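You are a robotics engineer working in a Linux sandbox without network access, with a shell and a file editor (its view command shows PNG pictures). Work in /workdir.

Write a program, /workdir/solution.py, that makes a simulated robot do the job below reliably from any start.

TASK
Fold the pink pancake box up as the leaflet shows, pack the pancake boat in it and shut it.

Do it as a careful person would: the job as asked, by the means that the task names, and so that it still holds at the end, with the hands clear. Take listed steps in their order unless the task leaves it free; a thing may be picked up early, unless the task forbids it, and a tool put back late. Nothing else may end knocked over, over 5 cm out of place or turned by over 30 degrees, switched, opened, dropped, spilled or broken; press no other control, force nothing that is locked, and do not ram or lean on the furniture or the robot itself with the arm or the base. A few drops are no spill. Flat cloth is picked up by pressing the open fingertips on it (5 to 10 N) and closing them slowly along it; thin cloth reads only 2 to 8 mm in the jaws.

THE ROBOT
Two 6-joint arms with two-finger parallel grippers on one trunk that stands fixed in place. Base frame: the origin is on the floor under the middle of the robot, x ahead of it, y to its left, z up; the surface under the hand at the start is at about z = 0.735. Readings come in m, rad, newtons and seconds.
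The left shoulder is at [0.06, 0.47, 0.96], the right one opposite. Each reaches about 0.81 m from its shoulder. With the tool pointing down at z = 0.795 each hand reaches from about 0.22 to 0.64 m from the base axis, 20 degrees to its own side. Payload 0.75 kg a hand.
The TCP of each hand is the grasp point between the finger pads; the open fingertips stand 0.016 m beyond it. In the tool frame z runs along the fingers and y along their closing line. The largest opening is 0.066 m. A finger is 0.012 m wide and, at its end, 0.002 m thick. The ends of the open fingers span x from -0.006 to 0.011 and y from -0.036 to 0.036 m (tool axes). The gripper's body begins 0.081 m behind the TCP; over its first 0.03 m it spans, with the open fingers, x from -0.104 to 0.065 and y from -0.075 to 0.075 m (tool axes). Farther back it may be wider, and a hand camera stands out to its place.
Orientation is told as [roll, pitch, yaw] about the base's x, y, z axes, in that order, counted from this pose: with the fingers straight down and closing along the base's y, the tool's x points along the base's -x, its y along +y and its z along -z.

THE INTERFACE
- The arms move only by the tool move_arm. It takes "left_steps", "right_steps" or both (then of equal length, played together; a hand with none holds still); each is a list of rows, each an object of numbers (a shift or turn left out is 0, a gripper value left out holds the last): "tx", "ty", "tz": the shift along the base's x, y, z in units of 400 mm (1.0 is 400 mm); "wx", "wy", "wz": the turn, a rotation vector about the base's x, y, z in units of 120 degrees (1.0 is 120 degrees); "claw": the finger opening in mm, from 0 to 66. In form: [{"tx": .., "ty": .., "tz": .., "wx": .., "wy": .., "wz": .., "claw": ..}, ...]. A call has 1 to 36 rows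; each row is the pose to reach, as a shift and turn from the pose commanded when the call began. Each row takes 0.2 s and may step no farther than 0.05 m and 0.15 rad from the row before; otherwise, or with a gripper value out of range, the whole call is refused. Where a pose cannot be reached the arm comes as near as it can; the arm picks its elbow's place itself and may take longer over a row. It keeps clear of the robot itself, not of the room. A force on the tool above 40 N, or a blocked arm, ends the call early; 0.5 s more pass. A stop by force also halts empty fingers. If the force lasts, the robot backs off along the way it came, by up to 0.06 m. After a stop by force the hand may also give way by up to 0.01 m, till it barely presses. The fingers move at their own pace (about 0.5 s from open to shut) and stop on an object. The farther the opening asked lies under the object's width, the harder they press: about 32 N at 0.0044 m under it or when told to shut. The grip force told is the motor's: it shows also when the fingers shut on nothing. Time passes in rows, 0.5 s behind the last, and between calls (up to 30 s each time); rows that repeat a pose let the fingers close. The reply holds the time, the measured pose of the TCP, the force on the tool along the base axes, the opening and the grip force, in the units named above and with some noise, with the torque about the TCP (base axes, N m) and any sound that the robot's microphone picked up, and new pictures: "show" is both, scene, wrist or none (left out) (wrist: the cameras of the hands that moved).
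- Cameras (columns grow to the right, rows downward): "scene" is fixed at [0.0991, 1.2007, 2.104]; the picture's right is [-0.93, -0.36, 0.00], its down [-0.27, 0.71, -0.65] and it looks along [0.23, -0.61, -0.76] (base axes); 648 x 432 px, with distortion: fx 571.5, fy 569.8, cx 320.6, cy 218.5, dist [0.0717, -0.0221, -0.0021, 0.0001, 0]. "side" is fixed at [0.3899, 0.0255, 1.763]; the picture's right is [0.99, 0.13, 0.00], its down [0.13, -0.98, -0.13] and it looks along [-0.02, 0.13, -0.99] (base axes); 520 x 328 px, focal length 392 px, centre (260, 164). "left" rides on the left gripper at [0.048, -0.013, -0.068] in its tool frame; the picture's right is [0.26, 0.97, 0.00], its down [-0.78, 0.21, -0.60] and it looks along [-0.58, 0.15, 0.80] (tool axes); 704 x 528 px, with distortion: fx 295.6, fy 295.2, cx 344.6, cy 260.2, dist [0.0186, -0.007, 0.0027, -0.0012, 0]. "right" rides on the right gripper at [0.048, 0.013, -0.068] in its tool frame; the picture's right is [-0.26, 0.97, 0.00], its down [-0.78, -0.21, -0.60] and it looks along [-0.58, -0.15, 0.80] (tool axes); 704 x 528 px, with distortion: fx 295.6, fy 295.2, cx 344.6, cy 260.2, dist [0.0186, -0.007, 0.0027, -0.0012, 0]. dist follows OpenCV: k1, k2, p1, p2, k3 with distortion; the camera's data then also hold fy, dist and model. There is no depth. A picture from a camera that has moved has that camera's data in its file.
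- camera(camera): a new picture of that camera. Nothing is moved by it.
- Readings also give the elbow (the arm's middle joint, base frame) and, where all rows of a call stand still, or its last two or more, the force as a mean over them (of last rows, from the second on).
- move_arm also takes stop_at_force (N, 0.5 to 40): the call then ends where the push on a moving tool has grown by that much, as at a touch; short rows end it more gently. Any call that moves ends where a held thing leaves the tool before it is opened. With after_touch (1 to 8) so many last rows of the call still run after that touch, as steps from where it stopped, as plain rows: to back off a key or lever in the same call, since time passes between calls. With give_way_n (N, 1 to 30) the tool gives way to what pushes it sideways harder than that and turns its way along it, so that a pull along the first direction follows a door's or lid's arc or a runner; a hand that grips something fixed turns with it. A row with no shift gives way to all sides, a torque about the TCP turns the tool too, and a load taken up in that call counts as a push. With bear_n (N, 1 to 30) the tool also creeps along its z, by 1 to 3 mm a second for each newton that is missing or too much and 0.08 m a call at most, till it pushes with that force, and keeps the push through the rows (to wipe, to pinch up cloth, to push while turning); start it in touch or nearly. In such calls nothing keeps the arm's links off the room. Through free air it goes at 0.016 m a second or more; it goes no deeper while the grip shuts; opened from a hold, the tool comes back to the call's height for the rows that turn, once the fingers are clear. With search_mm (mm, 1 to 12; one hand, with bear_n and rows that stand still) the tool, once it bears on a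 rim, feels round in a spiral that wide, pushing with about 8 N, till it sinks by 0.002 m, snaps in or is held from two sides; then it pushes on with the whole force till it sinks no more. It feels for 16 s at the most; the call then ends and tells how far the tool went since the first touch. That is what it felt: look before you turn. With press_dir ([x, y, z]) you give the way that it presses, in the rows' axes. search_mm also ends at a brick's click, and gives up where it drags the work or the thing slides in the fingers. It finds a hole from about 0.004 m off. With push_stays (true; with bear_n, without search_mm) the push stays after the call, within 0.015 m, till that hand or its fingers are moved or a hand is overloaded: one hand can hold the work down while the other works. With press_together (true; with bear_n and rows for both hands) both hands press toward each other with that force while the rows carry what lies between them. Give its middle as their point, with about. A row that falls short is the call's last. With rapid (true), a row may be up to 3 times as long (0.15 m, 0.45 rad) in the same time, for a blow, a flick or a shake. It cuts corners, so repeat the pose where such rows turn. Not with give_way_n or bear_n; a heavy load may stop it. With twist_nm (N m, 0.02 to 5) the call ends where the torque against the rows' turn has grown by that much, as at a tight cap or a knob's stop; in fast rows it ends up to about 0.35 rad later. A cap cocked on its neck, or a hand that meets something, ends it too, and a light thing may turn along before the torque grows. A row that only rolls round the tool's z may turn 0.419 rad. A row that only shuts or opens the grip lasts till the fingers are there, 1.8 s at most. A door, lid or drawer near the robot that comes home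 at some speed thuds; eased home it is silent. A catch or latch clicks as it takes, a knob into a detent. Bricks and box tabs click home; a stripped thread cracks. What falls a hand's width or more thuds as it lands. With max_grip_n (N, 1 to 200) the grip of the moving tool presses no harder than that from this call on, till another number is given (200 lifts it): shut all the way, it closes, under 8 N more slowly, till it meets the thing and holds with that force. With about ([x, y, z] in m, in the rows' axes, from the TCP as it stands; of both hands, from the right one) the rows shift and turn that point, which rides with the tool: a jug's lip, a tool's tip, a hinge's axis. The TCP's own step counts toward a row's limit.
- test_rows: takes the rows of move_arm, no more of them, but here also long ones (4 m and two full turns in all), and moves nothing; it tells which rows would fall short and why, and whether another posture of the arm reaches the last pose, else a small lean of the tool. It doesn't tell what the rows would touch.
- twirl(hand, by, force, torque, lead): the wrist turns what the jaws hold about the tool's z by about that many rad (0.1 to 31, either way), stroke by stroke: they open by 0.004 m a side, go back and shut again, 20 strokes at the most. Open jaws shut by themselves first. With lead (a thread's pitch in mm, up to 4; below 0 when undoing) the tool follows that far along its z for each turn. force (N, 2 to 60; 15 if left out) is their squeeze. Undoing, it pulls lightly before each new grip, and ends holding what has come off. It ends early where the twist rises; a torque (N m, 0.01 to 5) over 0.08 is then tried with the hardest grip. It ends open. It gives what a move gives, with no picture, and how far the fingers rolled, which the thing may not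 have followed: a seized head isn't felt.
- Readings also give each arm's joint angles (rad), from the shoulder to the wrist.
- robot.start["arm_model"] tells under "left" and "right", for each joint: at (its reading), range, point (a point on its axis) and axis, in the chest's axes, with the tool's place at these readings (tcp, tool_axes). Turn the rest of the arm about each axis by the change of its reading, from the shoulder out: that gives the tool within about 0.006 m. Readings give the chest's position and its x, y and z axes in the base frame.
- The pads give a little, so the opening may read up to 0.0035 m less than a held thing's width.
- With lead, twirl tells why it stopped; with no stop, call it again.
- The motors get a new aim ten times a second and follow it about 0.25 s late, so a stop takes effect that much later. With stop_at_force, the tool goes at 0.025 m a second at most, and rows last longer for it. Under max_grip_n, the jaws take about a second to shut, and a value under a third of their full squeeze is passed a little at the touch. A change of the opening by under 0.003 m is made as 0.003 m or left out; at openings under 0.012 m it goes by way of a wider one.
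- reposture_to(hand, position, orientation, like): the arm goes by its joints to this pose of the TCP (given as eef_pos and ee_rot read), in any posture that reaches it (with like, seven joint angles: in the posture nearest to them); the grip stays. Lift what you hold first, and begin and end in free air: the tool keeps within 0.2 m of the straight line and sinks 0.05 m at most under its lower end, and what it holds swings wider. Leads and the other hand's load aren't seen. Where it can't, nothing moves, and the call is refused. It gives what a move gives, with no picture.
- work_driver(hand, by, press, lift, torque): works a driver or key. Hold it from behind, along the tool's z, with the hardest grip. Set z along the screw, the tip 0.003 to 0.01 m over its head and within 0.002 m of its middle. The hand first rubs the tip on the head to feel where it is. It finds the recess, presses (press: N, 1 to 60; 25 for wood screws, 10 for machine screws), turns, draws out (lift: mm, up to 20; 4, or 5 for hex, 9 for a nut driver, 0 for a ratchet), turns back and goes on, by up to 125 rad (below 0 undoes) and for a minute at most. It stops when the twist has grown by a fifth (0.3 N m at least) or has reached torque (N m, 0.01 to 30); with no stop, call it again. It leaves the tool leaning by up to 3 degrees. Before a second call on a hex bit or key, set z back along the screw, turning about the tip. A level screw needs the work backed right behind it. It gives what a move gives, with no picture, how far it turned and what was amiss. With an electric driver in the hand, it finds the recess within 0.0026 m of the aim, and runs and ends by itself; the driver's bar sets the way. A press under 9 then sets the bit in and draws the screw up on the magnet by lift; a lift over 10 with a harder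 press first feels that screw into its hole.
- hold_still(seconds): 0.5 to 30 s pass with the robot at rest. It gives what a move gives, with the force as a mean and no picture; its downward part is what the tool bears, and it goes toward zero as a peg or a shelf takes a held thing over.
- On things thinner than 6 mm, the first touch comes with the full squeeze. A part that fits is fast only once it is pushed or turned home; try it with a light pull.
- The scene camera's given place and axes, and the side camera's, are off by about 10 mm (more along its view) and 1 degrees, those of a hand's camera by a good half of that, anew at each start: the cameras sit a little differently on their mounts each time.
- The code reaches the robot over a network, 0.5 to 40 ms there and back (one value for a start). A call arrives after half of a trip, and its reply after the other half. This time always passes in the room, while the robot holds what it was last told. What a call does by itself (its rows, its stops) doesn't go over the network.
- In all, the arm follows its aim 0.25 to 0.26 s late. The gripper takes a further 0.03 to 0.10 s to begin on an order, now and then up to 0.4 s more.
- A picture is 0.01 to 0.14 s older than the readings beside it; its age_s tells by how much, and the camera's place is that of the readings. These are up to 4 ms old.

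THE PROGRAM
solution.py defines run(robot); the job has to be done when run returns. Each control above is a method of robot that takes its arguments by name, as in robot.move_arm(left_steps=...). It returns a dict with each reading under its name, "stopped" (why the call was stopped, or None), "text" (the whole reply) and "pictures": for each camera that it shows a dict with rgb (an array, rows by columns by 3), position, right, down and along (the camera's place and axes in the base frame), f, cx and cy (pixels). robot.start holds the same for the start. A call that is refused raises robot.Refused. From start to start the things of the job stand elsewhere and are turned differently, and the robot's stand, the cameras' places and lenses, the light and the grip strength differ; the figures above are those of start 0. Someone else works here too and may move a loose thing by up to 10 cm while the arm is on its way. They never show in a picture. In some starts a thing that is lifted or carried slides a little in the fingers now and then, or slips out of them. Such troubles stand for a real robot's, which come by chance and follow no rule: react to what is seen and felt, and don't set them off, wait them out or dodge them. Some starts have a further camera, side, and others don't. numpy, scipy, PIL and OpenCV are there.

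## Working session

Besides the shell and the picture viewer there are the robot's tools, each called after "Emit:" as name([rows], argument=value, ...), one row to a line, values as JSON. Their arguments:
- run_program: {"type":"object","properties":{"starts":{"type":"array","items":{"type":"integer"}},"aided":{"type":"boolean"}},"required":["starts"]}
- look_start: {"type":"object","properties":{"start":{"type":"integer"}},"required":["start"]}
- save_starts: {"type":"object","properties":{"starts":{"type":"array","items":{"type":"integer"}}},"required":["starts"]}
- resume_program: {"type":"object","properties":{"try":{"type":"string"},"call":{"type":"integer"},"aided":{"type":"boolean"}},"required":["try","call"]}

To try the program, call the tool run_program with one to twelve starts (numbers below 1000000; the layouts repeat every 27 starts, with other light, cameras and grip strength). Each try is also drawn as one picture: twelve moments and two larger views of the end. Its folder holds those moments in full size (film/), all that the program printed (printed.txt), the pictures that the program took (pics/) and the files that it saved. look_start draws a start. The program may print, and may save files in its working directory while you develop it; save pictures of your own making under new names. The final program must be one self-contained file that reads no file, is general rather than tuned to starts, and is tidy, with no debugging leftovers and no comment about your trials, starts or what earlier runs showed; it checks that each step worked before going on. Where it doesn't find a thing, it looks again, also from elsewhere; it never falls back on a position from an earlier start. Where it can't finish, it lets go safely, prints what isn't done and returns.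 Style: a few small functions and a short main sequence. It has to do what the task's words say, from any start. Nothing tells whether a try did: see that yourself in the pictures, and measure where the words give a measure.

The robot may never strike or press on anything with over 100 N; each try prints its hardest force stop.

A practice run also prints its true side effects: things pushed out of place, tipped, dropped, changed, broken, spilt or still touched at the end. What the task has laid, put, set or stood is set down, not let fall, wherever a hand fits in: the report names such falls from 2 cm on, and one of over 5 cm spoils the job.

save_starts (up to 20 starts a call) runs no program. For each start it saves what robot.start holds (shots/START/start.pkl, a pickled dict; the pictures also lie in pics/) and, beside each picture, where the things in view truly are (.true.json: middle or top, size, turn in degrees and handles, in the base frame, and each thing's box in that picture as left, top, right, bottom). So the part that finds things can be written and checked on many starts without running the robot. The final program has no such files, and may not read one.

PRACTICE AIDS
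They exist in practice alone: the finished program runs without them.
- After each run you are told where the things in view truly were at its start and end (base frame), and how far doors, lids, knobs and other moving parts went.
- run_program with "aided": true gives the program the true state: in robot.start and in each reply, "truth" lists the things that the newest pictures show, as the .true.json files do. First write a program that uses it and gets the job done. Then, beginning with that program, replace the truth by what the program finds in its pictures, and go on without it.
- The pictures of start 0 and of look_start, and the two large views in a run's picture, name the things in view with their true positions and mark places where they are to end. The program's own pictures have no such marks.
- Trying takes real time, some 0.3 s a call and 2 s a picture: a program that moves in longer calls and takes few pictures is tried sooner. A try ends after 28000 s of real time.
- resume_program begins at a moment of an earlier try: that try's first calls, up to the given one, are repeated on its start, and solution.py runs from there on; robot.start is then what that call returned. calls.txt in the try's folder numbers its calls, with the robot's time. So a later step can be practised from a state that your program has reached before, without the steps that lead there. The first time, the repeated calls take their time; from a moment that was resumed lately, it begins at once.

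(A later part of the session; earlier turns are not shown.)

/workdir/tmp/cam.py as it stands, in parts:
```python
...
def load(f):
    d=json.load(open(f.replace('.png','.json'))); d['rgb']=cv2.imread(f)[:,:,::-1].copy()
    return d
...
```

```bash
cd /workdir; cat src/core.py
```

```text
import cv2
import numpy as np
from scipy.ndimage import map_coordinates
from scipy.optimize import least_squares
from scipy.spatial.transform import Rotation

MM = 1e-3
DOWN = np.diag([-1.0, 1.0, -1.0])
TIP = np.array([3.4, 0.0, 16.0]) * MM
JOINTS = [0, 1, 3, 4, 5, 6]
SLACK = np.array([1, 1.2, 1.5, 4, 3, 6]) * MM
DROOP = np.array([0, -14.7, -8.7, 0, 0, 0]) * MM
DEAD_BAND = np.array([3.1, 11.8, 8.2, 2.2, 3, 2.8]) * MM
STIFFNESS = np.array([70, 240, 230, 30, 100, 10])


class Unfinished(Exception):
    """A step cannot be done."""


# ---------------------------------------------------------------- geometry

def rotation(vec):
    return cv2.Rodrigues(np.asarray(vec, float))[0]


def rotvec(R):
    return Rotation.from_matrix(R).as_rotvec()


def frame(R=np.eye(3), p=(0, 0, 0)):
    T = np.eye(4)
    T[:3, :3], T[:3, 3] = R, p
    return T


def twist(x):
    return frame(rotation(x[:3]), x[3:6])


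def hinge(axis, point, angle):
    R = rotation(np.multiply(axis, angle))
    return frame(R, point - R @ point)


def flat(x, y, yaw, z=0.0):
    return frame(rotation([0, 0, yaw]), [x, y, z])


def apply(T, points):
    return np.asarray(points) @ T[:3, :3].T + T[:3, 3]


def unit(v):
    return v / np.linalg.norm(v, axis=-1, keepdims=True)


def gap(A, B):
    """Shift and turn that lead from pose A to pose B."""
    return B[:3, 3] - A[:3, 3], rotvec(B[:3, :3] @ A[:3, :3].T)


inv = np.linalg.inv


# ---------------------------------------------------------------- arms

class Arm:
    """One arm. Poses are those of the point between the fingertips."""

    def __init__(self, name, start):
        model = start["arm_model"][name]
        chest = np.array(start["chest position"])
        self.name, self.side = name, 1 if name == "left" else -1
        self.axes = unit(np.array(model["axis"])[JOINTS])
        self.points = np.array(model["point"])[JOINTS] + chest
        self.limits = np.array(model["range"])[JOINTS]
        self.q0 = np.array(model["at"])[JOINTS]
        R = Rotation.from_matrix(np.transpose(model["tool_axes"])).as_matrix()
        self.tip0 = frame(R, model["tcp"] + chest + R @ TIP)
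        self.base, self.zero = np.eye(4), np.zeros(6)
        self.read(start)
        self.mount = inv(self.chain(self.q)[0]) @ camera_pose(start["pictures"][name])
        self.aim = self.q.copy()
        self.way, self.trim, self.push = np.zeros(6), np.zeros(6), np.zeros(3)
        self.goal, self.claw = self.pose(), 66.0

    def chain(self, q):
        T, axes, points = np.eye(4), [], []
        for axis, point, angle in zip(self.axes, self.points, q - self.q0):
            axes.append(T[:3, :3] @ axis)
            points.append(apply(T, point))
            T = T @ hinge(axis, point, angle)
        T = T @ self.tip0
        return T, np.hstack([np.cross(axes, T[:3, 3] - points), axes]).T

    def solve(self, goal, q):
        for _ in range(40):
            T, J = self.chain(q)
            miss = np.concatenate(gap(T, goal))
            if np.abs(miss).max() < 1e-5:
                return q
            step = np.linalg.solve(J.T @ J + 1e-6 * np.eye(6), J.T @ miss)
            q = q + step / max(1, np.abs(step).max() / 0.3)
        return None

    def read(self, reply):
        R = Rotation.from_euler("xyz", reply[self.name + "_ee_rot"]).as_matrix() @ DOWN
        q = np.array(reply[self.name + "_joint angles"])[JOINTS]
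        exact = self.solve(frame(R, reply[self.name + "_eef_pos"] + R @ TIP), q)
        self.q = q if exact is None else exact
        self.width = reply[self.name + "_width"]
        self.force = np.array(reply[self.name + "_wrist_force"])

    def pose(self, q=None):
        return self.base @ self.chain((self.q if q is None else q) + self.zero)[0]

    def joints(self, goal, near):
        q = self.solve(inv(self.base) @ goal, near + self.zero)
        if q is None or np.any(q - self.zero < self.limits[:, 0] + 0.03) or np.any(q - self.zero > self.limits[:, 1] - 0.03):
            raise Unfinished(f"the {self.name} hand cannot reach {goal[:3, 3].round(3)}")
        return q - self.zero

    def lag(self, q):
        """How far the aim must lead the sticky, soft joints to hold them at q with the wanted push."""
        T, J = self.chain(q)
        lever = J[2] + np.cross(J[3:].T, -0.16 * T[:3, 2])[:, 2]
        load = np.array([1, lever[1] / -0.4, lever[2] / -0.265, 1, 1, 1])
        return load * (DROOP + DEAD_BAND * self.way) + J[:3].T @ self.push / STIFFNESS

    def lead(self, path):
        """Joint aims and openings that follow a path of (pose, push, claw)."""
        last = q = self.joints(self.goal, self.q) if self.push.any() else self.q
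        aims = []
        for self.goal, self.push, self.claw in path:
            wanted = self.joints(self.goal, last)
            moving = np.abs(wanted - q) > SLACK
            self.way = np.where(moving, np.sign(wanted - q), self.way)
            self.trim = self.trim * np.exp(-np.abs(wanted - last) / 0.1)
            q, last = np.where(moving, wanted, q), wanted
            aims.append((wanted + self.lag(wanted) + self.trim, self.claw))
        return aims

    def learn(self, before):
        """Trim the aims by how far the joints really trail them."""
        surprise = self.aim - self.q - self.lag(self.q) - self.trim
        telling = ((self.q - before) * self.way > MM) | (surprise * self.way > 0)
        self.trim = np.clip(self.trim + 0.8 * surprise * telling, -0.015, 0.015)

    def rows(self, aims):
        tcp = frame(p=-TIP)
        first, rows = self.chain(self.aim)[0] @ tcp, []
        for aim, claw in aims:
            shift, turn = gap(first, self.chain(aim)[0] @ tcp)
            values = np.r_[shift / 0.4, turn / np.radians(120), claw]
            rows.append(dict(zip(("tx", "ty", "tz", "wx", "wy", "wz", "claw"), values.tolist())))
        return rows


def blend(A, B, k):
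    shift, turn = gap(A, B)
    return frame(rotation(turn * k) @ A[:3, :3], A[:3, 3] + shift * k)


def at(pose, push=(0, 0, 0), claw=None):
    """A waypoint: the pose, the force to push with there, and the opening in mm (as before if left out)."""
    return pose if isinstance(pose, tuple) else (pose, np.array(push, float), claw)


def trace(arm, waypoints, speed):
    """Rows through waypoints, at most `speed` mm apart and easing into the last."""
    path = [(arm.goal, arm.push, arm.claw)]
    for n, point in enumerate(waypoints, 1 - len(waypoints)):
        (A, a, c), (B, b, d) = path[-1], at(point)
        d = c if d is None else d
        shift, turn = map(np.linalg.norm, gap(A, B))
        count = int(np.ceil(max(shift / MM / speed, turn / min(0.1, 0.012 * speed), np.linalg.norm(b - a) / 4, abs(d - c) / 20, 1e-6)))
        steps = np.arange(1.0, count + 1)
        if n == 0 and shift / count > 6 * MM:
            steps = np.r_[steps[:-1], count - 0.4, count - 0.12, count]
        path += [(blend(A, B, k), a + (b - a) * k, c + (d - c) * k) for k in steps / count]
    return path[1:]


class Rig:
    """Both arms and their cameras."""

    def __init__(self, robot):
        self.robot, self.reply = robot, robot.start
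        self.arms = self.left, self.right = Arm("left", robot.start), Arm("right", robot.start)

    def other(self, arm):
        return self.right if arm is self.left else self.left

    def sync(self, arm, q):
        """Go to joint angles by an absolute order, from which later shifts are counted."""
        tcp = arm.chain(q)[0] @ frame(p=-TIP)
        self.reply = self.robot.reposture_to(hand=arm.name, position=tcp[:3, 3].tolist(), like=np.insert(q, 2, 0).tolist(),
                                             orientation=Rotation.from_matrix(tcp[:3, :3] @ DOWN).as_euler("xyz").tolist())
        arm.read(self.reply)
        arm.aim, arm.goal, arm.way, arm.push = q.copy(), arm.pose(), np.zeros(6), np.zeros(3)

    def play(self, aims, **options):
        """Send joint aims, 36 rows a call."""
        count = max(len(a) for a in aims.values())
        for k in range(0, count, 36):
            rows = range(k, min(k + 36, count))
            part = {arm: [a[min(i, len(a) - 1)] for i in rows] for arm, a in aims.items()}
            steps = {arm.name + "_steps": arm.rows(a) for arm, a in part.items()}
            self.reply = self.robot.move_arm(**steps, **options)
            for arm in self.arms:
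                arm.read(self.reply)
            for arm, a in part.items():
                arm.aim = a[-1][0]
            if self.reply["stopped"] or any("out of reach" in key for key in self.reply):
                say('STOPPED',self.reply["stopped"],[v for k,v in self.reply.items() if "out of reach" in k])
                for arm in part:
                    self.sync(arm, arm.q + DROOP)
                return False
        return True

    def move(self, paths, speed=25, free=True, **options):
        """Lead hands through waypoints, at most `speed` mm a row."""
        aims = {arm: arm.lead(trace(arm, waypoints, speed)) for arm, waypoints in paths.items()}
        before = {arm: arm.q for arm in paths}
        done = self.play(aims, **options)
        for arm in paths:
            if done and free and not arm.push.any():
                arm.learn(before[arm])
        return done

    def settle(self, arms, tolerance=1.2, tries=3):
        """Creep until the fingertips are where they should be."""
        for _ in range(tries):
            off = [arm for arm in arms if np.linalg.norm(gap(arm.pose(), arm.goal)[0]) > tolerance * MM]
            if not off:
                return
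            self.move({arm: [arm.goal] for arm in off})

    def grip(self, arm, claw, **options):
        arm.claw = claw
        return self.play({arm: [(arm.aim, claw)] * 3}, **options)

    def look(self, camera):
        self.reply_look = self.robot.camera(camera=camera)
        return self.reply_look["pictures"][camera]


def hand(u, v, z, spin=0, lean=0, toward=0):
    """Fingertip pose from mm and degrees: the wrist leans toward the heading `toward`."""
    a, b = np.radians(toward), np.radians(lean)
    R = rotation([-np.sin(a) * b, np.cos(a) * b, 0]) @ rotation([0, 0, np.radians(spin)]) @ DOWN
    return frame(R, np.array([u, v, z]) * MM)


def finger(pose, side, claw):
    """Hand pose that puts the inner edge of one fingertip (side +1 or -1 along the tool's y) at `pose`."""
    return pose @ frame(p=[0, -side * claw / 2 * MM, 0])
```

```bash
cd /workdir; cat src/fold.py src/dev.py src/drag.py src/exp.py
```

```text
# ---------------------------------------------------------------- folding

UP = np.array([0.0, 0.0, 1.0])


def heading(angle):
    return np.array([np.cos(np.radians(angle)), np.sin(np.radians(angle)), 0])


class Crease:
    """A level crease through (u, v); its flap reaches `length` mm toward the heading `out`."""

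    def __init__(self, u, v, out, length, stiffness, spin=0):
        self.point, self.out, self.length, self.stiffness, self.spin = np.array([u, v, 1.0]), out, length, stiffness, spin
        self.way = heading(out)

    def along(self, angle):
        return self.way * np.cos(np.radians(angle)) + UP * np.sin(np.radians(angle))

    def spring(self, radius, angle):
        """The force that holds the flap at this angle."""
        return self.stiffness / MM * min(np.radians(angle), 0.42 * np.radians(angle) + 0.1) / radius * self.along(angle + 90)

    def pad(self, radius, angle, lean, claw):
        """Pose with the tip of the outer finger on the flap."""
        pose = hand(*(self.point + radius * self.along(angle)), self.spin, lean, self.out)
        return finger(pose, np.sign(pose[:3, 1] @ self.way), claw)


def raised(pose, height):
    return frame(p=[0, 0, height * MM]) @ pose


def lifted(pose, height):
    return raised(pose, max(0, height - pose[2, 3] / MM))


def placed(rig, waypoints):
    """Waypoints given in the box's frame, in the frame that the arms work in."""
    return [(rig.box @ pose, rig.box[:3, :3] @ push, claw) for pose, push, claw in map(at, waypoints)]


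def travel(rig, arm, pose, claw, height=85):
    """Go over the walls to a pose."""
    pose = rig.box @ pose
    rig.move({arm: [lifted(arm.goal, height), at(lifted(pose, height), claw=claw), pose]})


def hold(rig, arm, pose, force=16, claw=0):
    """Pin the card to the table."""
    travel(rig, arm, raised(pose, 6), claw)
    rig.move({arm: placed(rig, [pose, at(pose, -force * UP)])}, speed=4)


def hold_floor(rig, arm, u=14):
    hold(rig, arm, mirrored(arm, u, 20, 4, 0, 30, 90), 22)


def leave(rig, arm, height=85):
    rig.move({arm: [arm.goal, lifted(arm.goal, height)]}, free=False)


def work(rig, arm, waypoints, speed):
    """Work on the card with one hand while the other braces against its pushes."""
    path = trace(arm, placed(rig, waypoints), speed)
    other = rig.other(arm)
    aims = {arm: arm.lead(path)}
    if other.push[2] < -5:
        aims[other] = other.lead([(other.goal, np.r_[-0.7 * push[:2], other.push[2]], other.claw) for _, push, _ in path])
    return rig.play(aims)


def prise(rig, arm, crease, top=42, force=8, claw=50):
    """Bear on a flap's cut edge with one fingertip and lift it until the crease takes a set."""
    reach = crease.length

    def bear(angle):
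        push = -force * crease.along(angle) + min(1.5, angle / 12) * crease.along(angle + 90)
        return at(crease.pad(reach - 1, angle, 5, claw), push)
    outside = crease.pad(reach + 3, 0, 5, claw)
    travel(rig, arm, raised(outside, 6), claw)
    work(rig, arm, [at(raised(outside, -0.7), -UP)] + [bear(a) for a in np.arange(0, top + 1, 3)] + [bear(top)] * 5, 2)
    state(rig,'  prised',['side'],both=True)
    work(rig, arm, [crease.pad(reach + 1, top, 5, claw), crease.pad(reach + 9, top - 5, 10, claw)], 4)


def overfold(rig, arm, crease, top, seconds, claw=64, lean=10):
    """Reach under a raised flap and lay it over."""
    reach, radius = crease.length, crease.length - 11
    path = [at(crease.pad(reach + 9, 20, lean, claw), claw=claw), crease.pad(reach + 6, 5, lean, claw), crease.pad(reach - 5, 6, lean, claw)]
    arc = [at(crease.pad(radius, a, lean + a / 12, claw), crease.spring(radius, a)) for a in np.r_[np.arange(20, top, 12), top]]
    work(rig, arm, path + arc, 6)
    state(rig,'  over',['side'],both=True)
    rig.robot.hold_still(seconds=seconds)
    back = [crease.pad(radius, a, lean + a / 12, claw) for a in np.arange(top - 15, 60, -15)] + [crease.pad(reach + 20, 65, lean, claw)]
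    work(rig, arm, back, 10)


def ear_grip(arm, wall, lean, h, s):
    return hand(*apply(hinge([0, -1, 0], np.array([59, 0, 1.5]), np.radians(wall)), [59 + h, 95 * arm.side, 1.5 + s]), 0, lean, 0)


def lift_front(rig, arm):
    """Rock the blank on its back crease, slip a finger under the front wall and bend that up."""
    other, back, front = rig.other(arm), Crease(59, 20 * -arm.side, 0, 58, 0.5), Crease(-59, 76 * arm.side, 180, 58, 0.5)

    def rocker(angle):
        return hand(*(back.point + 48 * back.along(angle) + 2.5 * UP), 0, 30, 90 * other.side)

    def ramp(angle, out=0):
        pose = hand(*(front.point + 46 * front.along(angle) + [0, out * arm.side, 0]), 0, 48, 90 * arm.side)
        return finger(pose, arm.side, 64)
    travel(rig, arm, ramp(4, 90), 64)
    travel(rig, other, rocker(48), 0)
    work(rig, other, [rocker(21)], 4)
    state(rig,'  rocked',['side'])
    work(rig, arm, [ramp(4)], 10)
    state(rig,'  under',['side'])
    work(rig, other, [rocker(45)], 5)
    hold_floor(rig, other)
    work(rig, arm, [at(ramp(a), front.spring(46, a)) for a in range(5, 46, 5)], 4)
    state(rig,'  lifted',['side'],both=True)
    rig.robot.hold_still(seconds=3)
    work(rig, arm, [ramp(30), ramp(15), ramp(15, 90)], 10)


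def about(axis, point, angle):
    return hinge(axis, np.array(point) * MM, np.radians(angle))


def hold_front(rig, arm):
    """Pinch the front wall and keep it leaning out a little, so that its ears swing clear of the floor."""
    pose = mirrored(arm, -59, 52, 32, -90, 28, 90)
    travel(rig, arm, pose @ frame(p=[0, 0, -0.045]), 36)
    work(rig, arm, [pose], 10)
    rig.grip(arm, 0)
    work(rig, arm, [at(about([0, 1, 0], [-59, 0, 1.5], -8) @ pose, -10 * UP)], 3)


def let_go(rig, arm, claw=36, back=50):
    """Open and draw the fingers back along themselves."""
    rig.move({arm: [arm.goal, at(arm.goal, claw=claw), arm.goal, arm.goal @ frame(p=[0, 0, -back * MM])]}, speed=12, free=False)


def turn_front_ear(rig, arm, width=10):
    """Lead the ear round with the inner finger, then squeeze it against the wall."""
    tilt = about([0, 1, 0], [-59, 0, 1.5], -7)

    def peg(angle, claw):
        u, v = np.array([-59, 95]) + 32 * heading(90 - angle)[:2]
        return at(tilt @ mirrored(arm, u - claw / 2, v - 4, 34, -90, np.interp(angle, [-60, 90], [10, 28]), 90), claw=claw)
    travel(rig, arm, peg(-95, 0)[0], 0)
    work(rig, arm, [peg(a, np.clip(a + 30, 0, 48)) for a in range(-80, 41, 20)], 6)
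    state(rig,'  led',['side'],both=True)
    work(rig, arm, [peg(a, 48) for a in range(60, 121, 20)], 6)
    state(rig,'  led',['side'])
    work(rig, arm, [peg(135, 30), peg(150, 20), peg(165, width)], 3)
    state(rig,'  squeezed',['side'],both=True)
    rig.robot.hold_still(seconds=7)
    work(rig, arm, [peg(150, 24), peg(120, 44), peg(95, 50), peg(65, 50)], 8)
    leave(rig, arm)


def crease_side(rig, arm):
    """Curl the inner wall over, then take it as a handle to set the outer wall off the table."""
    side = Crease(8, 160 * arm.side, 90 * arm.side, 58.5, 0.06)
    prise(rig, arm, side, top=54)
    state(rig,'  free',['side'])
    overfold(rig, arm, side, 160, 6, claw=40)
    state(rig,'  free',['side'])

    def handle(angle, lean):
        u, v, z = apply(about([1, 0, 0], [0, 98.2, 1.5], angle), np.array([8, 155, 35]) * MM) / MM
        return mirrored(arm, u, v, z, 0, lean, 90)
    travel(rig, arm, handle(0, 0), 44)
    rig.grip(arm, 0)
    work(rig, arm, [handle(a, -0.7 * a) for a in (10, 20, 30, 38)], 5)
    state(rig,'  lifted',['side'],both=True)
    rig.robot.hold_still(seconds=3)
    work(rig, arm, [handle(20, -22)], 5)
    let_go(rig, arm, 44)
import pickle, os, time
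np.set_printoptions(suppress=True, linewidth=170)
SHORT={'left':'L','right':'R','front':'f','back':'b','wall':'W','outer':'o','inner':'i','top':'t','ear':'E','lid':'lid','wing':'wing','tuck':'tuck','flap':''}
def true_box(truth):
    T={t['name']:t for t in truth}
    b=T.get('pink pancake box')
    if b is None: return None
    yaw=np.radians(b['yaw']+90)
    ys=[]
    for n,s in(('left outer wall',0),('right outer wall',np.pi),('front wall',-np.pi/2),('back wall',np.pi/2)):
        t=T.get('pink pancake box '+n)
        if t: ys.append((np.arctan2(t['axis'][1],t['axis'][0])+s-yaw+np.pi)%(2*np.pi)-np.pi)
    if ys: yaw+=np.mean(ys)
    return flat(b['centre'][0],b['centre'][1],yaw,b['centre'][2]-.001)
def state(rig,tag='',cams=(),both=False):
    truth={}
    for t in rig.reply.get('truth',[]): truth[t['name']]=t
    for c in cams:
        rig.look(c)
        for t in rig.reply_look.get('truth',[]): truth[t['name']]=t
    s=''
    B=true_box(truth.values())
    if B is not None:
        B=inv(rig.W)@B; rig.true=B; s+='box %s %.1f t%s '%((B[:3,3]/MM).round().astype(int),np.degrees(np.arctan2(B[1,0],B[0,0])),truth['pink pancake box']['tilt'])
    rig.angles={''.join(SHORT[w] for w in n.split()[3:]):t['now'] for n,t in truth.items() if 'now' in t and n.startswith('pink')}
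    s+=' '.join('%s=%.0f'%kv for kv in sorted(rig.angles.items()) if abs(kv[1])>.7)
    for a in rig.arms:
        with open('wrench.pkl','ab') as f: pickle.dump((a.name,a.aim,a.q,a.way,a.force,rig.reply[a.name+'_wrist_torque']),f)
        if both or a.name+'_steps' in rig.last: s+=' | %s tip %s err %s F %s'%(a.name[0],(a.pose()[:3,3]/MM).round().astype(int),(gap(a.goal,a.pose())[0]/MM).round().astype(int),a.force.round().astype(int))
    c=clearance(rig.left.pose(),rig.right.pose()); s+=' CLEAR %d'%c if c<15 else ''
    extra=[l for l in rig.reply['text'].split('\n') if any(w in l for w in('sound','heard','click','stopped in','reach','thud'))]
    say('#%d'%rig.robot.n,tag,' '.join(s.replace('[ ','[').split()).replace('[ ','['),*extra)
def say(*a):
    with open('log.txt','a') as f: f.write(' '.join(map(str,a))+'\n')
class Spy:
    def __init__(s,robot,n=0): s.r=robot; s.start=robot.start; s.n=n; s.Refused=robot.Refused; s.rig=None
    def __getattr__(s,k):
        f=getattr(s.r,k)
        def g(**kw):
            r=f(**kw); s.n+=1
            if s.rig is not None and k=='move_arm': s.rig.last=kw
            return r
        return g
def save(rig,name):
    robot=rig.robot; rig.robot=None; rl=rig.__dict__.pop('reply_look',None)
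    d=dict(n=robot.n,arms=[a.__dict__ for a in rig.arms],extra={k:v for k,v in rig.__dict__.items() if k not in('arms','left','right','robot','reply')})
    pickle.dump(d,open(name+'.pkl','wb')); rig.robot=robot; say('SAVED',name,'call',robot.n)
def restore(robot,path):
    d=pickle.load(open('/workdir/runs/'+path+'.pkl','rb'))
    rig=Rig.__new__(Rig); rig.robot=Spy(robot,d['n']); rig.robot.rig=rig; rig.reply=robot.start
    rig.arms=rig.left,rig.right=Arm.__new__(Arm),Arm.__new__(Arm)
    for a,v in zip(rig.arms,d['arms']): a.__dict__.update(dict(trim=np.zeros(6),push=np.zeros(3)),**{k:x for k,x in v.items() if k not in('lag','doubt')})
    rig.__dict__.update(d['extra'])
    for a in rig.arms: a.__dict__.setdefault('claw',0. if a.width<.004 else round(a.width/MM))
    return rig
def begin(robot):
    rig=Rig(Spy(robot)); rig.robot.rig=rig; rig.last={}
    rig.W=true_box(robot.start['truth'])
    for a in rig.arms: a.base=inv(rig.W); rig.sync(a,a.q)
    return rig


def locate(rig,tag=''):
    state(rig,tag,['side']); rig.box=rig.true.copy(); rig.box[2,3]=0
PARTS=[((-38,-75,-125),(12,75,-90)),((-107,-21,-150),(-38,21,-105)),((12,-25,-110),(62,25,-75)),((-35,-30,-220),(25,30,-125)),((-25,-45,-90),(18,45,-55))]
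def clearance(A,B):
    d=[]
    g=np.concatenate([np.stack(np.meshgrid(*[np.linspace(a,b,6) for a,b in zip(lo,hi)]),-1).reshape(-1,3) for lo,hi in PARTS])*MM
    for P,Q in((A,B),(B,A)):
        p=apply(inv(Q)@P,g)/MM
        for lo,hi in PARTS:
            o=np.maximum(np.array(lo)-p,p-np.array(hi)); d.append(np.where(o.max(1)>0,np.linalg.norm(np.maximum(o,0),axis=1),o.max(1)).min())
    return min(d)
def drag(rig, goal, force=6):
    spots={a:mirrored(a,0,125,4,0,25,90) for a in rig.arms}
    rig.move({a:[lifted(a.goal,85),at(lifted(rig.box@p,85),claw=0),raised(rig.box@p,6)] for a,p in spots.items()})
    paths={}
    for a,p in spots.items():
        A,B=rig.box@p,goal@p; pull=0.45*force*unit(gap(A,B)[0])-force*UP
        paths[a]=[A,at(A,-force*UP),at(A,pull)]+[at(blend(rig.box,goal,k)@p,pull) for k in np.linspace(0,1,12)]+[at(B,-force*UP),B,raised(B,4)]
    rig.move(paths,speed=8,free=False)
    rig.move({a:[lifted(a.goal,85)] for a in rig.arms})
def run(robot):
    rig=restore(robot,'029_start10/front'); L,R=rig.arms
    locate(rig)
    for arm,other in ((R,L),(L,R)):
        rig.move({arm:[lifted(arm.goal,95),rig.box@mirrored(arm,-70,140,100,-90,15,90)]})
        leave(rig,other)
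        hold_front(rig,other); locate(rig,'held')
        turn_front_ear(rig,arm); state(rig,'free',['side'])
        let_go(rig,other); locate(rig,'free')
    save(rig,'ears')
    for arm,other in ((R,L),(L,R)):
        rig.move({arm:[lifted(arm.goal,95),rig.box@mirrored(arm,0,170,100,0,15,90)]})
        leave(rig,other)
        hold_floor(rig,other); locate(rig,'held')
        crease_side(rig,arm); locate(rig,'free')
    leave(rig,R); state(rig,'',['scene','side'])
    save(rig,'sides')
```

```bash
cd /workdir; cat src/vision.py; cat lg.sh lp.sh mk.sh; cat tmp/off.py; ls runs; ls runs/031_start10 runs/031_start10/pics | head -60
```

```text
# ---------------------------------------------------------------- pictures

CARD = 3.0
RIM = [[(-116.8, 10.5), (-116.8, 95)], [(-115, 95), (-113, 124), (-99, 149.5), (-65, 149.5)],
       [(-56, 163), (-53, 218.5), (-43, 218.5)], [(-19, 218.5), (19, 218.5)], [(43, 218.5), (53, 218.5), (56, 163)],
       [(65, 149.5), (99, 149.5), (113, 124), (114.5, 104)],
       [(128, 107), (142, 119), (168, 135.5), (207.5, 135.5), (225, 87)],
       [(233, 82.5), (260, 82.5), (272, 79.4), (280.4, 71), (283.5, 59.5), (283.5, 0)],
       [(20, 89), (42, 89)], [(-42, 89), (-20, 89)], [(42, 93.5), (20, 93.5)], [(-20, 93.5), (-42, 93.5)]]


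def camera_pose(picture):
    axes = np.transpose([picture["right"], picture["down"], picture["along"]])
    return frame(Rotation.from_matrix(axes).as_matrix(), picture["position"])


def project(picture, camera, points):
    p = apply(inv(camera), points)
    depth = np.maximum(p[..., 2], 1e-3)
    x, y = np.clip(p[..., 0] / depth, -2, 2), np.clip(p[..., 1] / depth, -2, 2)
    k1, k2, p1, p2, k3 = picture.get("dist", np.zeros(5))
    r = x * x + y * y
    g = 1 + r * (k1 + r * (k2 + r * k3))
    return np.stack([picture["f"] * (x * g + 2 * p1 * x * y + p2 * (r + 2 * x * x)) + picture["cx"],
                     picture.get("fy", picture["f"]) * (y * g + p1 * (r + 2 * y * y) + 2 * p2 * x * y) + picture["cy"]], -1)


def smooth(picture):
    if "smooth" not in picture:
        picture["smooth"] = cv2.GaussianBlur(picture["rgb"].astype(np.float32), (0, 0), 0.8) + 8
    return picture["smooth"]


def is_pink(rgb):
    return (rgb[..., 2] > 0.8 * rgb[..., 1]) & (rgb[..., 0] > 1.1 * rgb[..., 1]) & (rgb[..., 0] > 80)


def blank_edges(step=6):
    """Points on the flat blank's outline, with the way along it and the way out of it."""
    rows = []
    for line in RIM:
        for a, b in zip(np.array(line[:-1]), np.array(line[1:])):
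            n, t = max(1, int(np.linalg.norm(b - a) / step)), unit(b - a)
            for k in range(n):
                u, v = a + (b - a) * (k + 0.5) / n
                rows += [[[u, s * v, CARD], [t[0], s * t[1], 0], [-t[1], s * t[0], 0]] for s in (1, -1)]
    return np.array(rows) * MM


def finger_edges(width):
    """The same for the fingers as the hand camera sees them, about the point between the tips."""
    rows, w = [], width / MM / 2 - 0.2
    for s in (1, -1):
        for k in np.linspace(4, 35, 10):
            rows.append([[4.9 + 0.202 * k, s * (w + 2.3 + 0.433 * k), -k], [0.202, s * 0.433, -1], [1, s, 0]])
            rows.append([[-4.9 - 0.359 * k, s * (w + 0.099 * k), -k], [-0.359, s * 0.099, -1], [-1, -s, 0]])
        rows += [[[x, s * w, 0], [1, 0, 0], [0, -s, 1]] for x in np.linspace(-3, 3, 6)]
    return np.array(rows) * MM


def card_step(inside, outside):
    return (inside[..., 2] - outside[..., 2]) * is_pink(inside) * (outside[..., 0] > 70)


def finger_step(inside, outside):
    return (outside[..., 0] - inside[..., 0]) * (inside.max(-1) < 130)


def match_edges(picture, camera, edges, reach, contrast):
    """Search across each expected edge; gives the edge points that show, their pixels and normals."""
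    image, points = smooth(picture), edges[:, 0]
    at = project(picture, camera, points)
    along = project(picture, camera, points + edges[:, 1]) - at
    normal = unit(np.stack([along[:, 1], -along[:, 0]], 1) + 1e-9)
    normal *= np.sign(np.sum(normal * (project(picture, camera, points + edges[:, 2]) - at), 1))[:, None]
    offsets = np.arange(-reach - 3, reach + 3.1, 0.5)
    line = at[:, None] + normal[:, None] * offsets[:, None]
    colours = np.stack([map_coordinates(image[..., k], [line[..., 1], line[..., 0]], order=1, cval=np.nan) for k in range(3)], -1)
    slope = np.abs(colours[:, 5:-7] - colours[:, 7:-5]).max(-1)
    score = np.nan_to_num(slope * (contrast(colours[:, :-12], colours[:, 12:]) > 15))
    best, rows = np.clip(score.argmax(1), 1, score.shape[1] - 2), np.arange(len(points))
    a, b, c = (slope[rows, best + k] for k in (-1, 0, 1))
    shift = offsets[6:-6][best] + np.clip(0.25 * (a - c) / np.minimum(a - 2 * b + c, -1e-6), -0.5, 0.5)
    seen = (score[rows, best] > 4) & np.isfinite(shift)
    return points[seen], (at + normal * shift[:, None])[seen], normal[seen]


def misfit(picture, camera, match):
    points, pixels, normals = match
    return np.sum((project(picture, camera, points) - pixels) * normals, 1)


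def fit_edges(residual, x, spread, reach):
    """Robust least squares; `spread` is how far each unknown may lie from zero."""
    count = len(residual(x))
    scale = max(0.4, reach / 6)

    def cost(x):
        r = residual(x) / scale
        return np.r_[np.sign(r) * np.sqrt(np.log1p(r * r)) * 0.5, x / spread]
    return least_squares(cost, x, x_scale=spread, max_nfev=12).x if count else x


class Calibration:
    """Finds an arm's joint zeros, camera seat and place beside the flat blank."""
    SPREAD = np.r_[[0.03] * 2, 0.1, [0.03] * 3, [0.002, 0.01, 0.01, 0.03, 0.03, 0.04], [0.008] * 3, [0.005] * 3]

    def __init__(self, arm):
        self.arm, self.base, self.mount = arm, arm.base, arm.mount
        self.x, self.views = np.r_[np.zeros(6), arm.zero, np.zeros(6)], []

    def unpack(self, x):
        return twist(x[:6]) @ self.base, x[6:12], self.mount @ twist(x[12:])

    def residual(self, x):
        base, zero, mount = self.unpack(x)
        parts = []
        for picture, q, card, fingers in self.views:
            parts.append(misfit(picture, base @ self.arm.chain(q + zero)[0] @ mount, card))
            parts.append(misfit(picture, mount, fingers))
        return np.concatenate(parts)

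    def add(self, picture):
        arm, edges = self.arm, blank_edges()
        self.views.append(None)
        for reach in (40, 25, 15, 8, 4, 3) if len(self.views) < 3 else (15, 6, 3):
            self.views[-1] = (picture, arm.q, match_edges(picture, arm.pose() @ arm.mount, edges, reach, card_step),
                              match_edges(picture, arm.mount, finger_edges(arm.width), min(reach, 25), finger_step))
            self.x = fit_edges(self.residual, self.x, self.SPREAD, reach)
            arm.base, arm.zero, arm.mount = self.unpack(self.x)
        arm.goal = arm.pose()
        miss = np.abs(misfit(picture, arm.pose() @ arm.mount, self.views[-1][2]))
        return np.sum(miss < 1), len(miss), np.sum(np.abs(misfit(picture, arm.mount, self.views[-1][3])) < 1)


VIEWS = [(20, 120, 150, 0, 20, 130), (0, 130, 90, -60, 25, 90), (20, 110, 110, -110, 10, 60), (-30, 150, 60, -40, 35, 100),
         (30, 120, 100, 10, 35, 60), (-20, 110, 130, -20, 25, 170), (60, 120, 110, -140, 30, 110), (10, 110, 70, -70, 0, 0)]


def mirrored(arm, u, v, z, spin=0, lean=0, toward=0):
    """A pose given for the left hand, or its mirror image for the right one."""
    return hand(u, arm.side * v, z, arm.side * spin, lean, arm.side * toward)


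def calibrate(rig):
    fits = [Calibration(arm) for arm in rig.arms]
    for view in VIEWS:
        rig.move({arm: [mirrored(arm, *view)] for arm in rig.arms})
        for fit in fits:
            fit.add(rig.look(fit.arm.name))


#!/bin/sh
cd /workdir/runs; d=$(ls -dt */ | head -1); echo $d; cat $d/log.txt
#!/bin/bash
# lp.sh n cols scale : montage of last n pictures of the newest run
cd /workdir/runs; d=$(ls -dt */ | head -1); python3 ../tmp/mont.py ../tmp/a.png ${2:-2} ${3:-0.8} $(ls $d/pics/*.png | tail -${1:-4})
#!/bin/sh
cd /workdir/src; cat "$@" > ../solution.py; python3 -m py_compile ../solution.py
import sys,pickle
sys.path.insert(0,'/workdir')
src=''.join(open('/workdir/src/'+f).read() for f in ('core.py','vision.py','fold.py','dev.py'))
exec(src)
start=pickle.load(open('/workdir/shots/10/start.pkl','rb'))
L,R=Arm('left',start),Arm('right',start)
def ik(arm,pose,box=flat(.355,0,0,.735)):
    q=arm.q0.copy(); q[:]=[-arm.side*.95,0.5,0.9,0,1.7,-arm.side*.95]
    A=arm.chain(q)[0]; B=box@pose
    for k in np.linspace(0,1,12):
        q=arm.solve(blend(A,B,k),q)
        if q is None: return None
    return q
def show(arm,pose,tag='',**k):
    q=ik(arm,pose,**k)
    if q is None: print(tag,'UNREACHABLE'); return
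    bad=(q<arm.limits[:,0]+.03)|(q>arm.limits[:,1]-.03)
    print(tag,np.degrees(q).round().astype(int),'LIMIT' if bad.any() else '')
003_start0
004_start22
004_start8
004_start9
005_start0
006_start10
007_start10
008_start10
009_start10
010_start10
011_start10
012_start10
013_start10
014_start10
015_start10
016_start10
016_start22
016_start8
017_start10
018_start10
019_start10
020_start10
021_start10
022_start10
023_start10
024_start10
025_start10
026_start10
027_start10
028_start10
029_start10
030_start10
031_start10
runs/031_start10:
calls.txt
ears.pkl
film
film.png
log.txt
pics
printed.txt
sides.pkl
solution.py
wrench.pkl

runs/031_start10/pics:
150_side.json
150_side.png
151_side.json
151_side.png
159_side.json
159_side.png
162_side.json
162_side.png
164_side.json
164_side.png
166_side.json
166_side.png
171_side.json
171_side.png
173_side.json
173_side.png
181_side.json
181_side.png
184_side.json
184_side.png
186_side.json
186_side.png
188_side.json
188_side.png
193_side.json
193_side.png
195_side.json
195_side.png
201_side.json
201_side.png
205_side.json
205_side.png
208_side.json
208_side.png
211_side.json
211_side.png
215_side.json
215_side.png
219_side.json
219_side.png
223_side.json
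223_side.png
229_side.json
229_side.png
233_side.json
233_side.png
236_side.json
```

View /workdir/tmp/a.png

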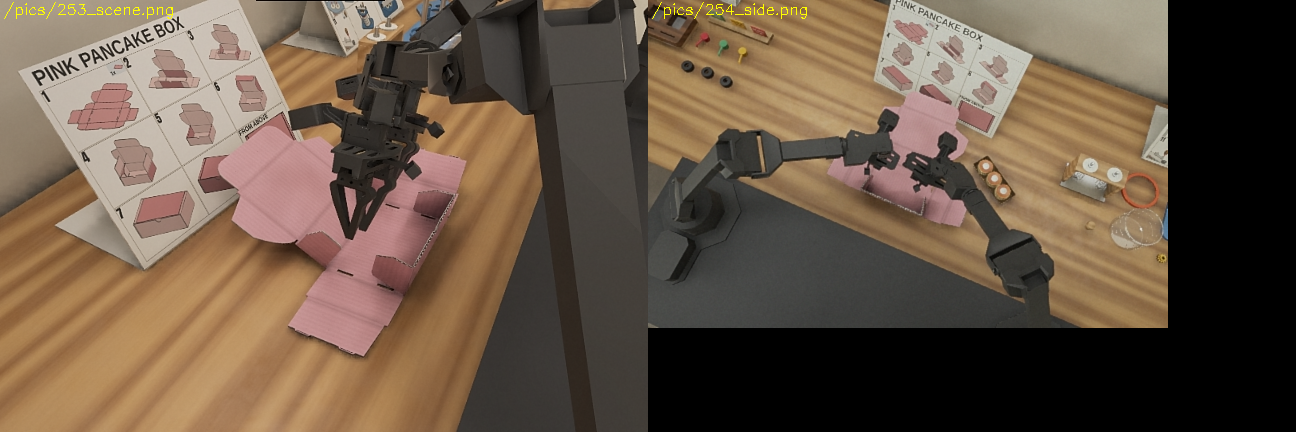

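View /workdir/start0/pics/000_scene.png

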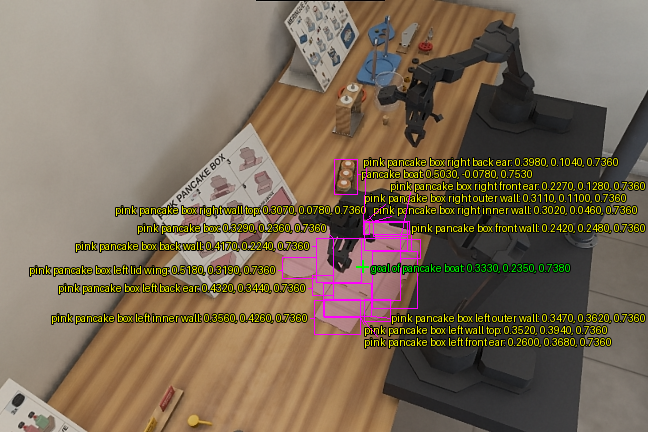

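```bash
cd /workdir; cat runs/031_start10/log.txt; python3 - <<'E'
import json
d=json.load(open('/workdir/shots/10/pics/000_scene.true.json'))
for t in d if isinstance(d,list) else d['things']: print(t)
E
```

```text
#117  box [62 1 0] 0.6 t0 LbE=90 LfE=-45 RbE=98 RfE=-45 bW=30 fW=96 lid=-1 | l tip [76 22 3] err [1 2 -1] F [-6 8 30] | r tip [1 -49 77] err [0 1 0] F [0 0 -4]
#124 held box [61 0 0] -0.6 t0 LbE=90 LfE=-45 RbE=98 RfE=-45 bW=30 fW=82 lid=-1 | l tip [-3 52 35] err [-1 0 3] F [4 -5 4]
#127   led box [63 3 1] 1.1 t0 LbE=90 LfE=-43 RbE=98 RfE=54 bW=29 fW=82 lid=-1 | l tip [-3 53 35] err [-1 0 3] F [5 -4 6] | r tip [-10 -116 31] err [-3 0 -3] F [-5 -3 4]
#129   led box [63 3 0] 1.1 t0 LbE=90 LfE=-43 RbE=98 RfE=130 Rlidwing=-1 bW=29 fW=82 | l tip [-3 53 35] err [-1 1 3] F [2 -3 5] | r tip [3 -77 33] err [2 -2 -1] F [-3 -6 3]
#131   squeezed box [62 3 1] 1.1 t0 LbE=90 LfE=-43 RbE=98 RfE=172 Rlidwing=-1 bW=29 fW=82 | l tip [-3 53 35] err [-1 1 3] F [2 -2 6] | r tip [2 -62 33] err [1 -3 -1] F [-1 -5 3]
#135 free box [62 3 0] 1.1 t0 LbE=90 LfE=-44 RbE=98 RfE=101 Rlidwing=-1 bW=29 fW=82 | r tip [0 -105 84] err [-1 0 -1] F [0 0 -5]
#137 free box [60 2 1] -0.0 t0 LbE=90 LfE=-44 RbE=98 RfE=101 Rlidwing=-1 bW=29 fW=82 | l tip [-9 74 79] err [-1 -1 3] F [4 -5 -4]
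#144 held box [58 3 1] 1.1 t0 LbE=90 LfE=-43 RbE=98 RfE=101 Rlidwing=-1 bW=29 fW=82 | r tip [-5 -51 31] err [-2 -1 -1] F [5 6 4]
#147   led box [61 -3 0] -1.7 t0 LbE=90 LfE=44 RbE=98 RfE=101 Rlidwing=-1 bW=29 fW=83 | l tip [-16 115 36] err [-5 -2 2] F [-5 4 3] | r tip [-4 -52 31] err [-1 -2 -1] F [1 3 4]
#149   led box [61 -3 1] -1.7 t0 LbE=90 LfE=134 RbE=98 RfE=101 bW=29 fW=82 | l tip [-2 79 36] err [1 2 2] F [-2 5 2] | r tip [-4 -53 31] err [-1 -2 -1] F [0 1 4]
#151   squeezed box [60 -2 1] -1.1 t0 LbE=90 LfE=169 RbE=98 RfE=101 bW=28 fW=82 | l tip [0 63 37] err [2 1 3] F [-2 4 2] | r tip [-5 -53 31] err [-1 -3 -1] F [2 0 5]
#155 free box [59 -2 0] -0.6 t0 LbE=90 LfE=101 RbE=98 RfE=101 Rlidwing=-1 bW=28 fW=82 | l tip [-5 104 89] err [-2 -2 4] F [0 0 -5]
#157 free box [58 0 0] -0.0 t0 LbE=90 LfE=101 RbE=98 RfE=101 bW=28 fW=82 | r tip [-10 -73 74] err [0 0 -1] F [3 5 -4]
SAVED ears call 157
#162 held box [58 0 0] -0.0 t0 LbE=90 LfE=101 RbE=98 RfE=101 bW=28 fW=82 lid=-1 | l tip [71 20 3] err [-1 0 -1] F [-4 2 26]
#166   prised box [58 0 0] -0.0 t0 LbE=90 LfE=101 RWt=13 RbE=98 RfE=101 RiW=37 RoW=10 bW=28 fW=82 lid=-1 | l tip [71 19 3] err [-1 0 -1] F [-1 6 28] | r tip [60 -163 47] err [-6 6 -3] F [1 -2 -4]
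#168   free box [58 0 0] -0.0 t0 LbE=90 LfE=101 RbE=98 RfE=101 RiW=16 bW=28 fW=82 lid=-1 | l tip [71 20 3] err [-1 0 -1] F [-3 2 29] | r tip [66 -180 57] err [0 0 0] F [6 5 -2]
#171   over box [60 3 0] 1.1 t0 LbE=90 LfE=100 RWt=5 RbE=98 RfE=101 RiW=25 Rlidwing=-1 RoW=45 bW=29 fW=82 lid=-1 | l tip [73 22 3] err [1 3 -1] F [-4 6 28] | r tip [74 -106 28] err [8 -9 3] F [-10 -18 18]
#174   free box [60 4 0] 1.1 t0 LbE=90 LfE=100 RWt=1 RbE=98 RfE=101 RiW=19 RoW=23 bW=29 fW=82 lid=-1 | l tip [73 22 3] err [1 3 -1] F [-3 4 31] | r tip [67 -173 76] err [1 1 0] F [1 0 -5]
#178   lifted box [60 3 0] 1.1 t0 LbE=90 LfE=100 RbE=98 RfE=101 RiW=17 Rlidwing=-1 RoW=17 bW=29 fW=82 lid=-1 | l tip [73 22 3] err [1 2 -1] F [-4 5 30] | r tip [66 -121 61] err [0 1 -2] F [-5 -9 1] CLEAR 9
#182 free box [61 3 0] 1.1 t0 LbE=90 LfE=100 RbE=98 RfE=101 RiW=17 Rlidwing=-1 RoW=17 bW=29 fW=82 lid=-1 | r tip [66 -121 98] err [0 1 -1] F [0 -1 -4]
#187 held box [55 10 0] 1.1 t0 LbE=90 LfE=100 RbE=97 RfE=101 RiW=17 RoW=17 bW=28 fW=82 lid=-1 | r tip [75 -16 3] err [0 1 -1] F [4 4 27]
#191   prised box [55 10 0] 1.1 t0 LWt=-2 LbE=90 LfE=100 LiW=4 RbE=97 RfE=101 RiW=17 RoW=17 bW=28 fW=82 lid=-1 | l tip [51 167 50] err [-8 -11 0] F [1 0 -5] | r tip [75 -16 3] err [0 1 -1] F [3 -1 28]
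#193   free box [55 10 0] 1.1 t0 LWt=-2 LbE=90 LfE=100 LiW=4 RbE=97 RfE=101 RiW=17 RoW=17 bW=28 fW=82 lid=-1 | l tip [59 188 59] err [0 -1 3] F [6 -4 -3] | r tip [75 -16 3] err [0 1 -1] F [2 3 27]
#196   over box [55 10 0] 1.1 t0 LWt=-2 LbE=90 LfE=100 LiW=4 RbE=97 RfE=101 RiW=17 RoW=17 bW=28 fW=82 lid=-1 | l tip [58 106 27] err [-3 -1 2] F [-3 4 3] | r tip [75 -16 3] err [0 1 -1] F [0 -1 29]
#199   free box [55 10 0] 1.1 t0 LWt=-2 LbE=90 LfE=100 LiW=4 RbE=97 RfE=101 RiW=17 RoW=17 bW=28 fW=82 lid=-1 | l tip [59 182 79] err [0 -1 3] F [0 0 -4] | r tip [75 -16 3] err [0 1 -1] F [2 1 28]
#203   lifted box [55 10 0] 1.1 t0 LWt=-2 LbE=90 LfE=100 LiW=4 RbE=97 RfE=101 RiW=17 RoW=17 bW=28 fW=82 lid=-1 | l tip [59 131 66] err [-1 -2 3] F [-5 8 1] | r tip [75 -16 3] err [0 1 -1] F [2 2 29]
#207 free box [55 10 0] 1.1 t0 LWt=-2 LbE=90 LfE=100 LiW=4 RbE=97 RfE=101 RiW=17 RoW=17 bW=28 fW=82 lid=-1 | l tip [60 130 103] err [-1 -1 4] F [0 0 -5]
#210  box [55 10 1] 1.1 t0 LWt=-2 LbE=90 LfE=100 LiW=4 RbE=97 RfE=101 RiW=17 RoW=17 bW=28 fW=82 lid=-1 | r tip [75 -15 84] err [-1 2 -1] F [0 1 -4] CLEAR 10
SAVED sides call 210
{'name': 'pink pancake box', 'centre': [0.305, 0.002, 0.736], 'size': [0.196, 0.118, 0.003], 'yaw': -92.0, 'tilt': 0, 'foot_top_z': [0.735, 0.738], 'box': [362, 206, 483, 308]}
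{'name': 'pancake boat', 'centre': [0.484, -0.24, 0.753], 'size': [0.146, 0.056, 0.036], 'yaw': 55.0, 'tilt': 0, 'foot_top_z': [0.735, 0.771], 'box': [337, 128, 416, 165]}
{'name': 'pink pancake box inside', 'top': [0.309, 0.001, 0.738], 'size': [0.152, 0.091], 'yaw': -92.0}
{'name': 'pink pancake box left outer wall', 'centre': [0.309, 0.129, 0.736], 'moves': 'turns', 'axis': [1.0, -0.03, 0.0], 'pivot': [0.308, 0.1, 0.736], 'now': -0.0, 'shut_open': [90.0, 0.0], 'box': [343, 277, 442, 337]}
{'name': 'pink pancake box left back ear', 'centre': [0.395, 0.12, 0.736], 'handles': [[0.392, 0.141, 0.736]], 'moves': 'turns', 'axis': [1.0, -0.03, 0.0], 'pivot': [0.397, 0.094, 0.736], 'now': 0.0, 'shut_open': [90.0, 0.0], 'box': [320, 263, 361, 299]}
{'name': 'pink pancake box left wall top', 'centre': [0.31, 0.161, 0.736], 'moves': 'turns', 'axis': [1.0, -0.03, 0.0], 'pivot': [0.31, 0.158, 0.736], 'now': 0.0, 'shut_open': [90.0, 0.0], 'box': [344, 304, 425, 339]}
{'name': 'pink pancake box left inner wall', 'centre': [0.311, 0.193, 0.736], 'handles': [[0.311, 0.214, 0.736]], 'moves': 'turns', 'axis': [1.0, -0.03, 0.0], 'pivot': [0.31, 0.165, 0.736], 'now': 0.0, 'shut_open': [90.0, 0.0], 'box': [326, 307, 423, 371]}
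{'name': 'pink pancake box right inner wall', 'centre': [0.3, -0.19, 0.736], 'handles': [[0.299, -0.211, 0.736]], 'moves': 'turns', 'axis': [-1.0, 0.03, 0.0], 'pivot': [0.301, -0.162, 0.736], 'now': 0.0, 'shut_open': [90.0, 0.0], 'box': [427, 172, 498, 206]}
{'name': 'pink pancake box back wall', 'centre': [0.393, -0.001, 0.736], 'moves': 'turns', 'axis': [-0.03, -1.0, 0.0], 'pivot': [0.364, 0.0, 0.736], 'now': -0.0, 'shut_open': [90.0, 0.0], 'box': [327, 197, 411, 276]}
{'name': 'pink pancake box left front ear', 'centre': [0.222, 0.125, 0.736], 'handles': [[0.227, 0.146, 0.736]], 'moves': 'turns', 'axis': [1.0, -0.03, 0.0], 'pivot': [0.219, 0.099, 0.736], 'now': -0.0, 'shut_open': [90.0, 0.0], 'box': [432, 306, 484, 345]}
{'name': 'pink pancake box right wall top', 'centre': [0.301, -0.158, 0.736], 'moves': 'turns', 'axis': [-1.0, 0.03, 0.0], 'pivot': [0.301, -0.155, 0.736], 'now': 0.0, 'shut_open': [90.0, 0.0], 'box': [426, 187, 492, 208]}
{'name': 'pink pancake box left lid wing', 'centre': [0.484, 0.105, 0.736], 'handles': [[0.497, 0.124, 0.736]], 'moves': 'turns', 'axis': [1.0, -0.03, 0.0], 'pivot': [0.48, 0.084, 0.736], 'now': 0.0, 'shut_open': [90.0, 0.0], 'box': [260, 238, 328, 269]}
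{'name': 'pink pancake box right outer wall', 'centre': [0.302, -0.126, 0.736], 'moves': 'turns', 'axis': [-1.0, 0.03, 0.0], 'pivot': [0.303, -0.097, 0.736], 'now': -0.0, 'shut_open': [90.0, 0.0], 'box': [412, 188, 494, 227]}
{'name': 'pink pancake box front wall', 'centre': [0.218, 0.004, 0.736], 'moves': 'turns', 'axis': [0.03, 1.0, 0.0], 'pivot': [0.246, 0.003, 0.736], 'now': 0.0, 'shut_open': [90.0, 0.0], 'box': [443, 229, 520, 322]}
{'name': 'pink pancake box right back ear', 'centre': [0.389, -0.122, 0.736], 'handles': [[0.384, -0.143, 0.736]], 'moves': 'turns', 'axis': [-1.0, 0.03, 0.0], 'pivot': [0.391, -0.096, 0.736], 'now': 0.0, 'shut_open': [90.0, 0.0], 'box': [380, 184, 420, 207]}
{'name': 'pink pancake box lid', 'centre': [0.48, -0.003, 0.736], 'moves': 'turns', 'axis': [-0.03, -1.0, 0.0], 'pivot': [0.422, -0.002, 0.736], 'now': -0.0, 'shut_open': [90.0, 0.0], 'box': [264, 181, 377, 260]}
```

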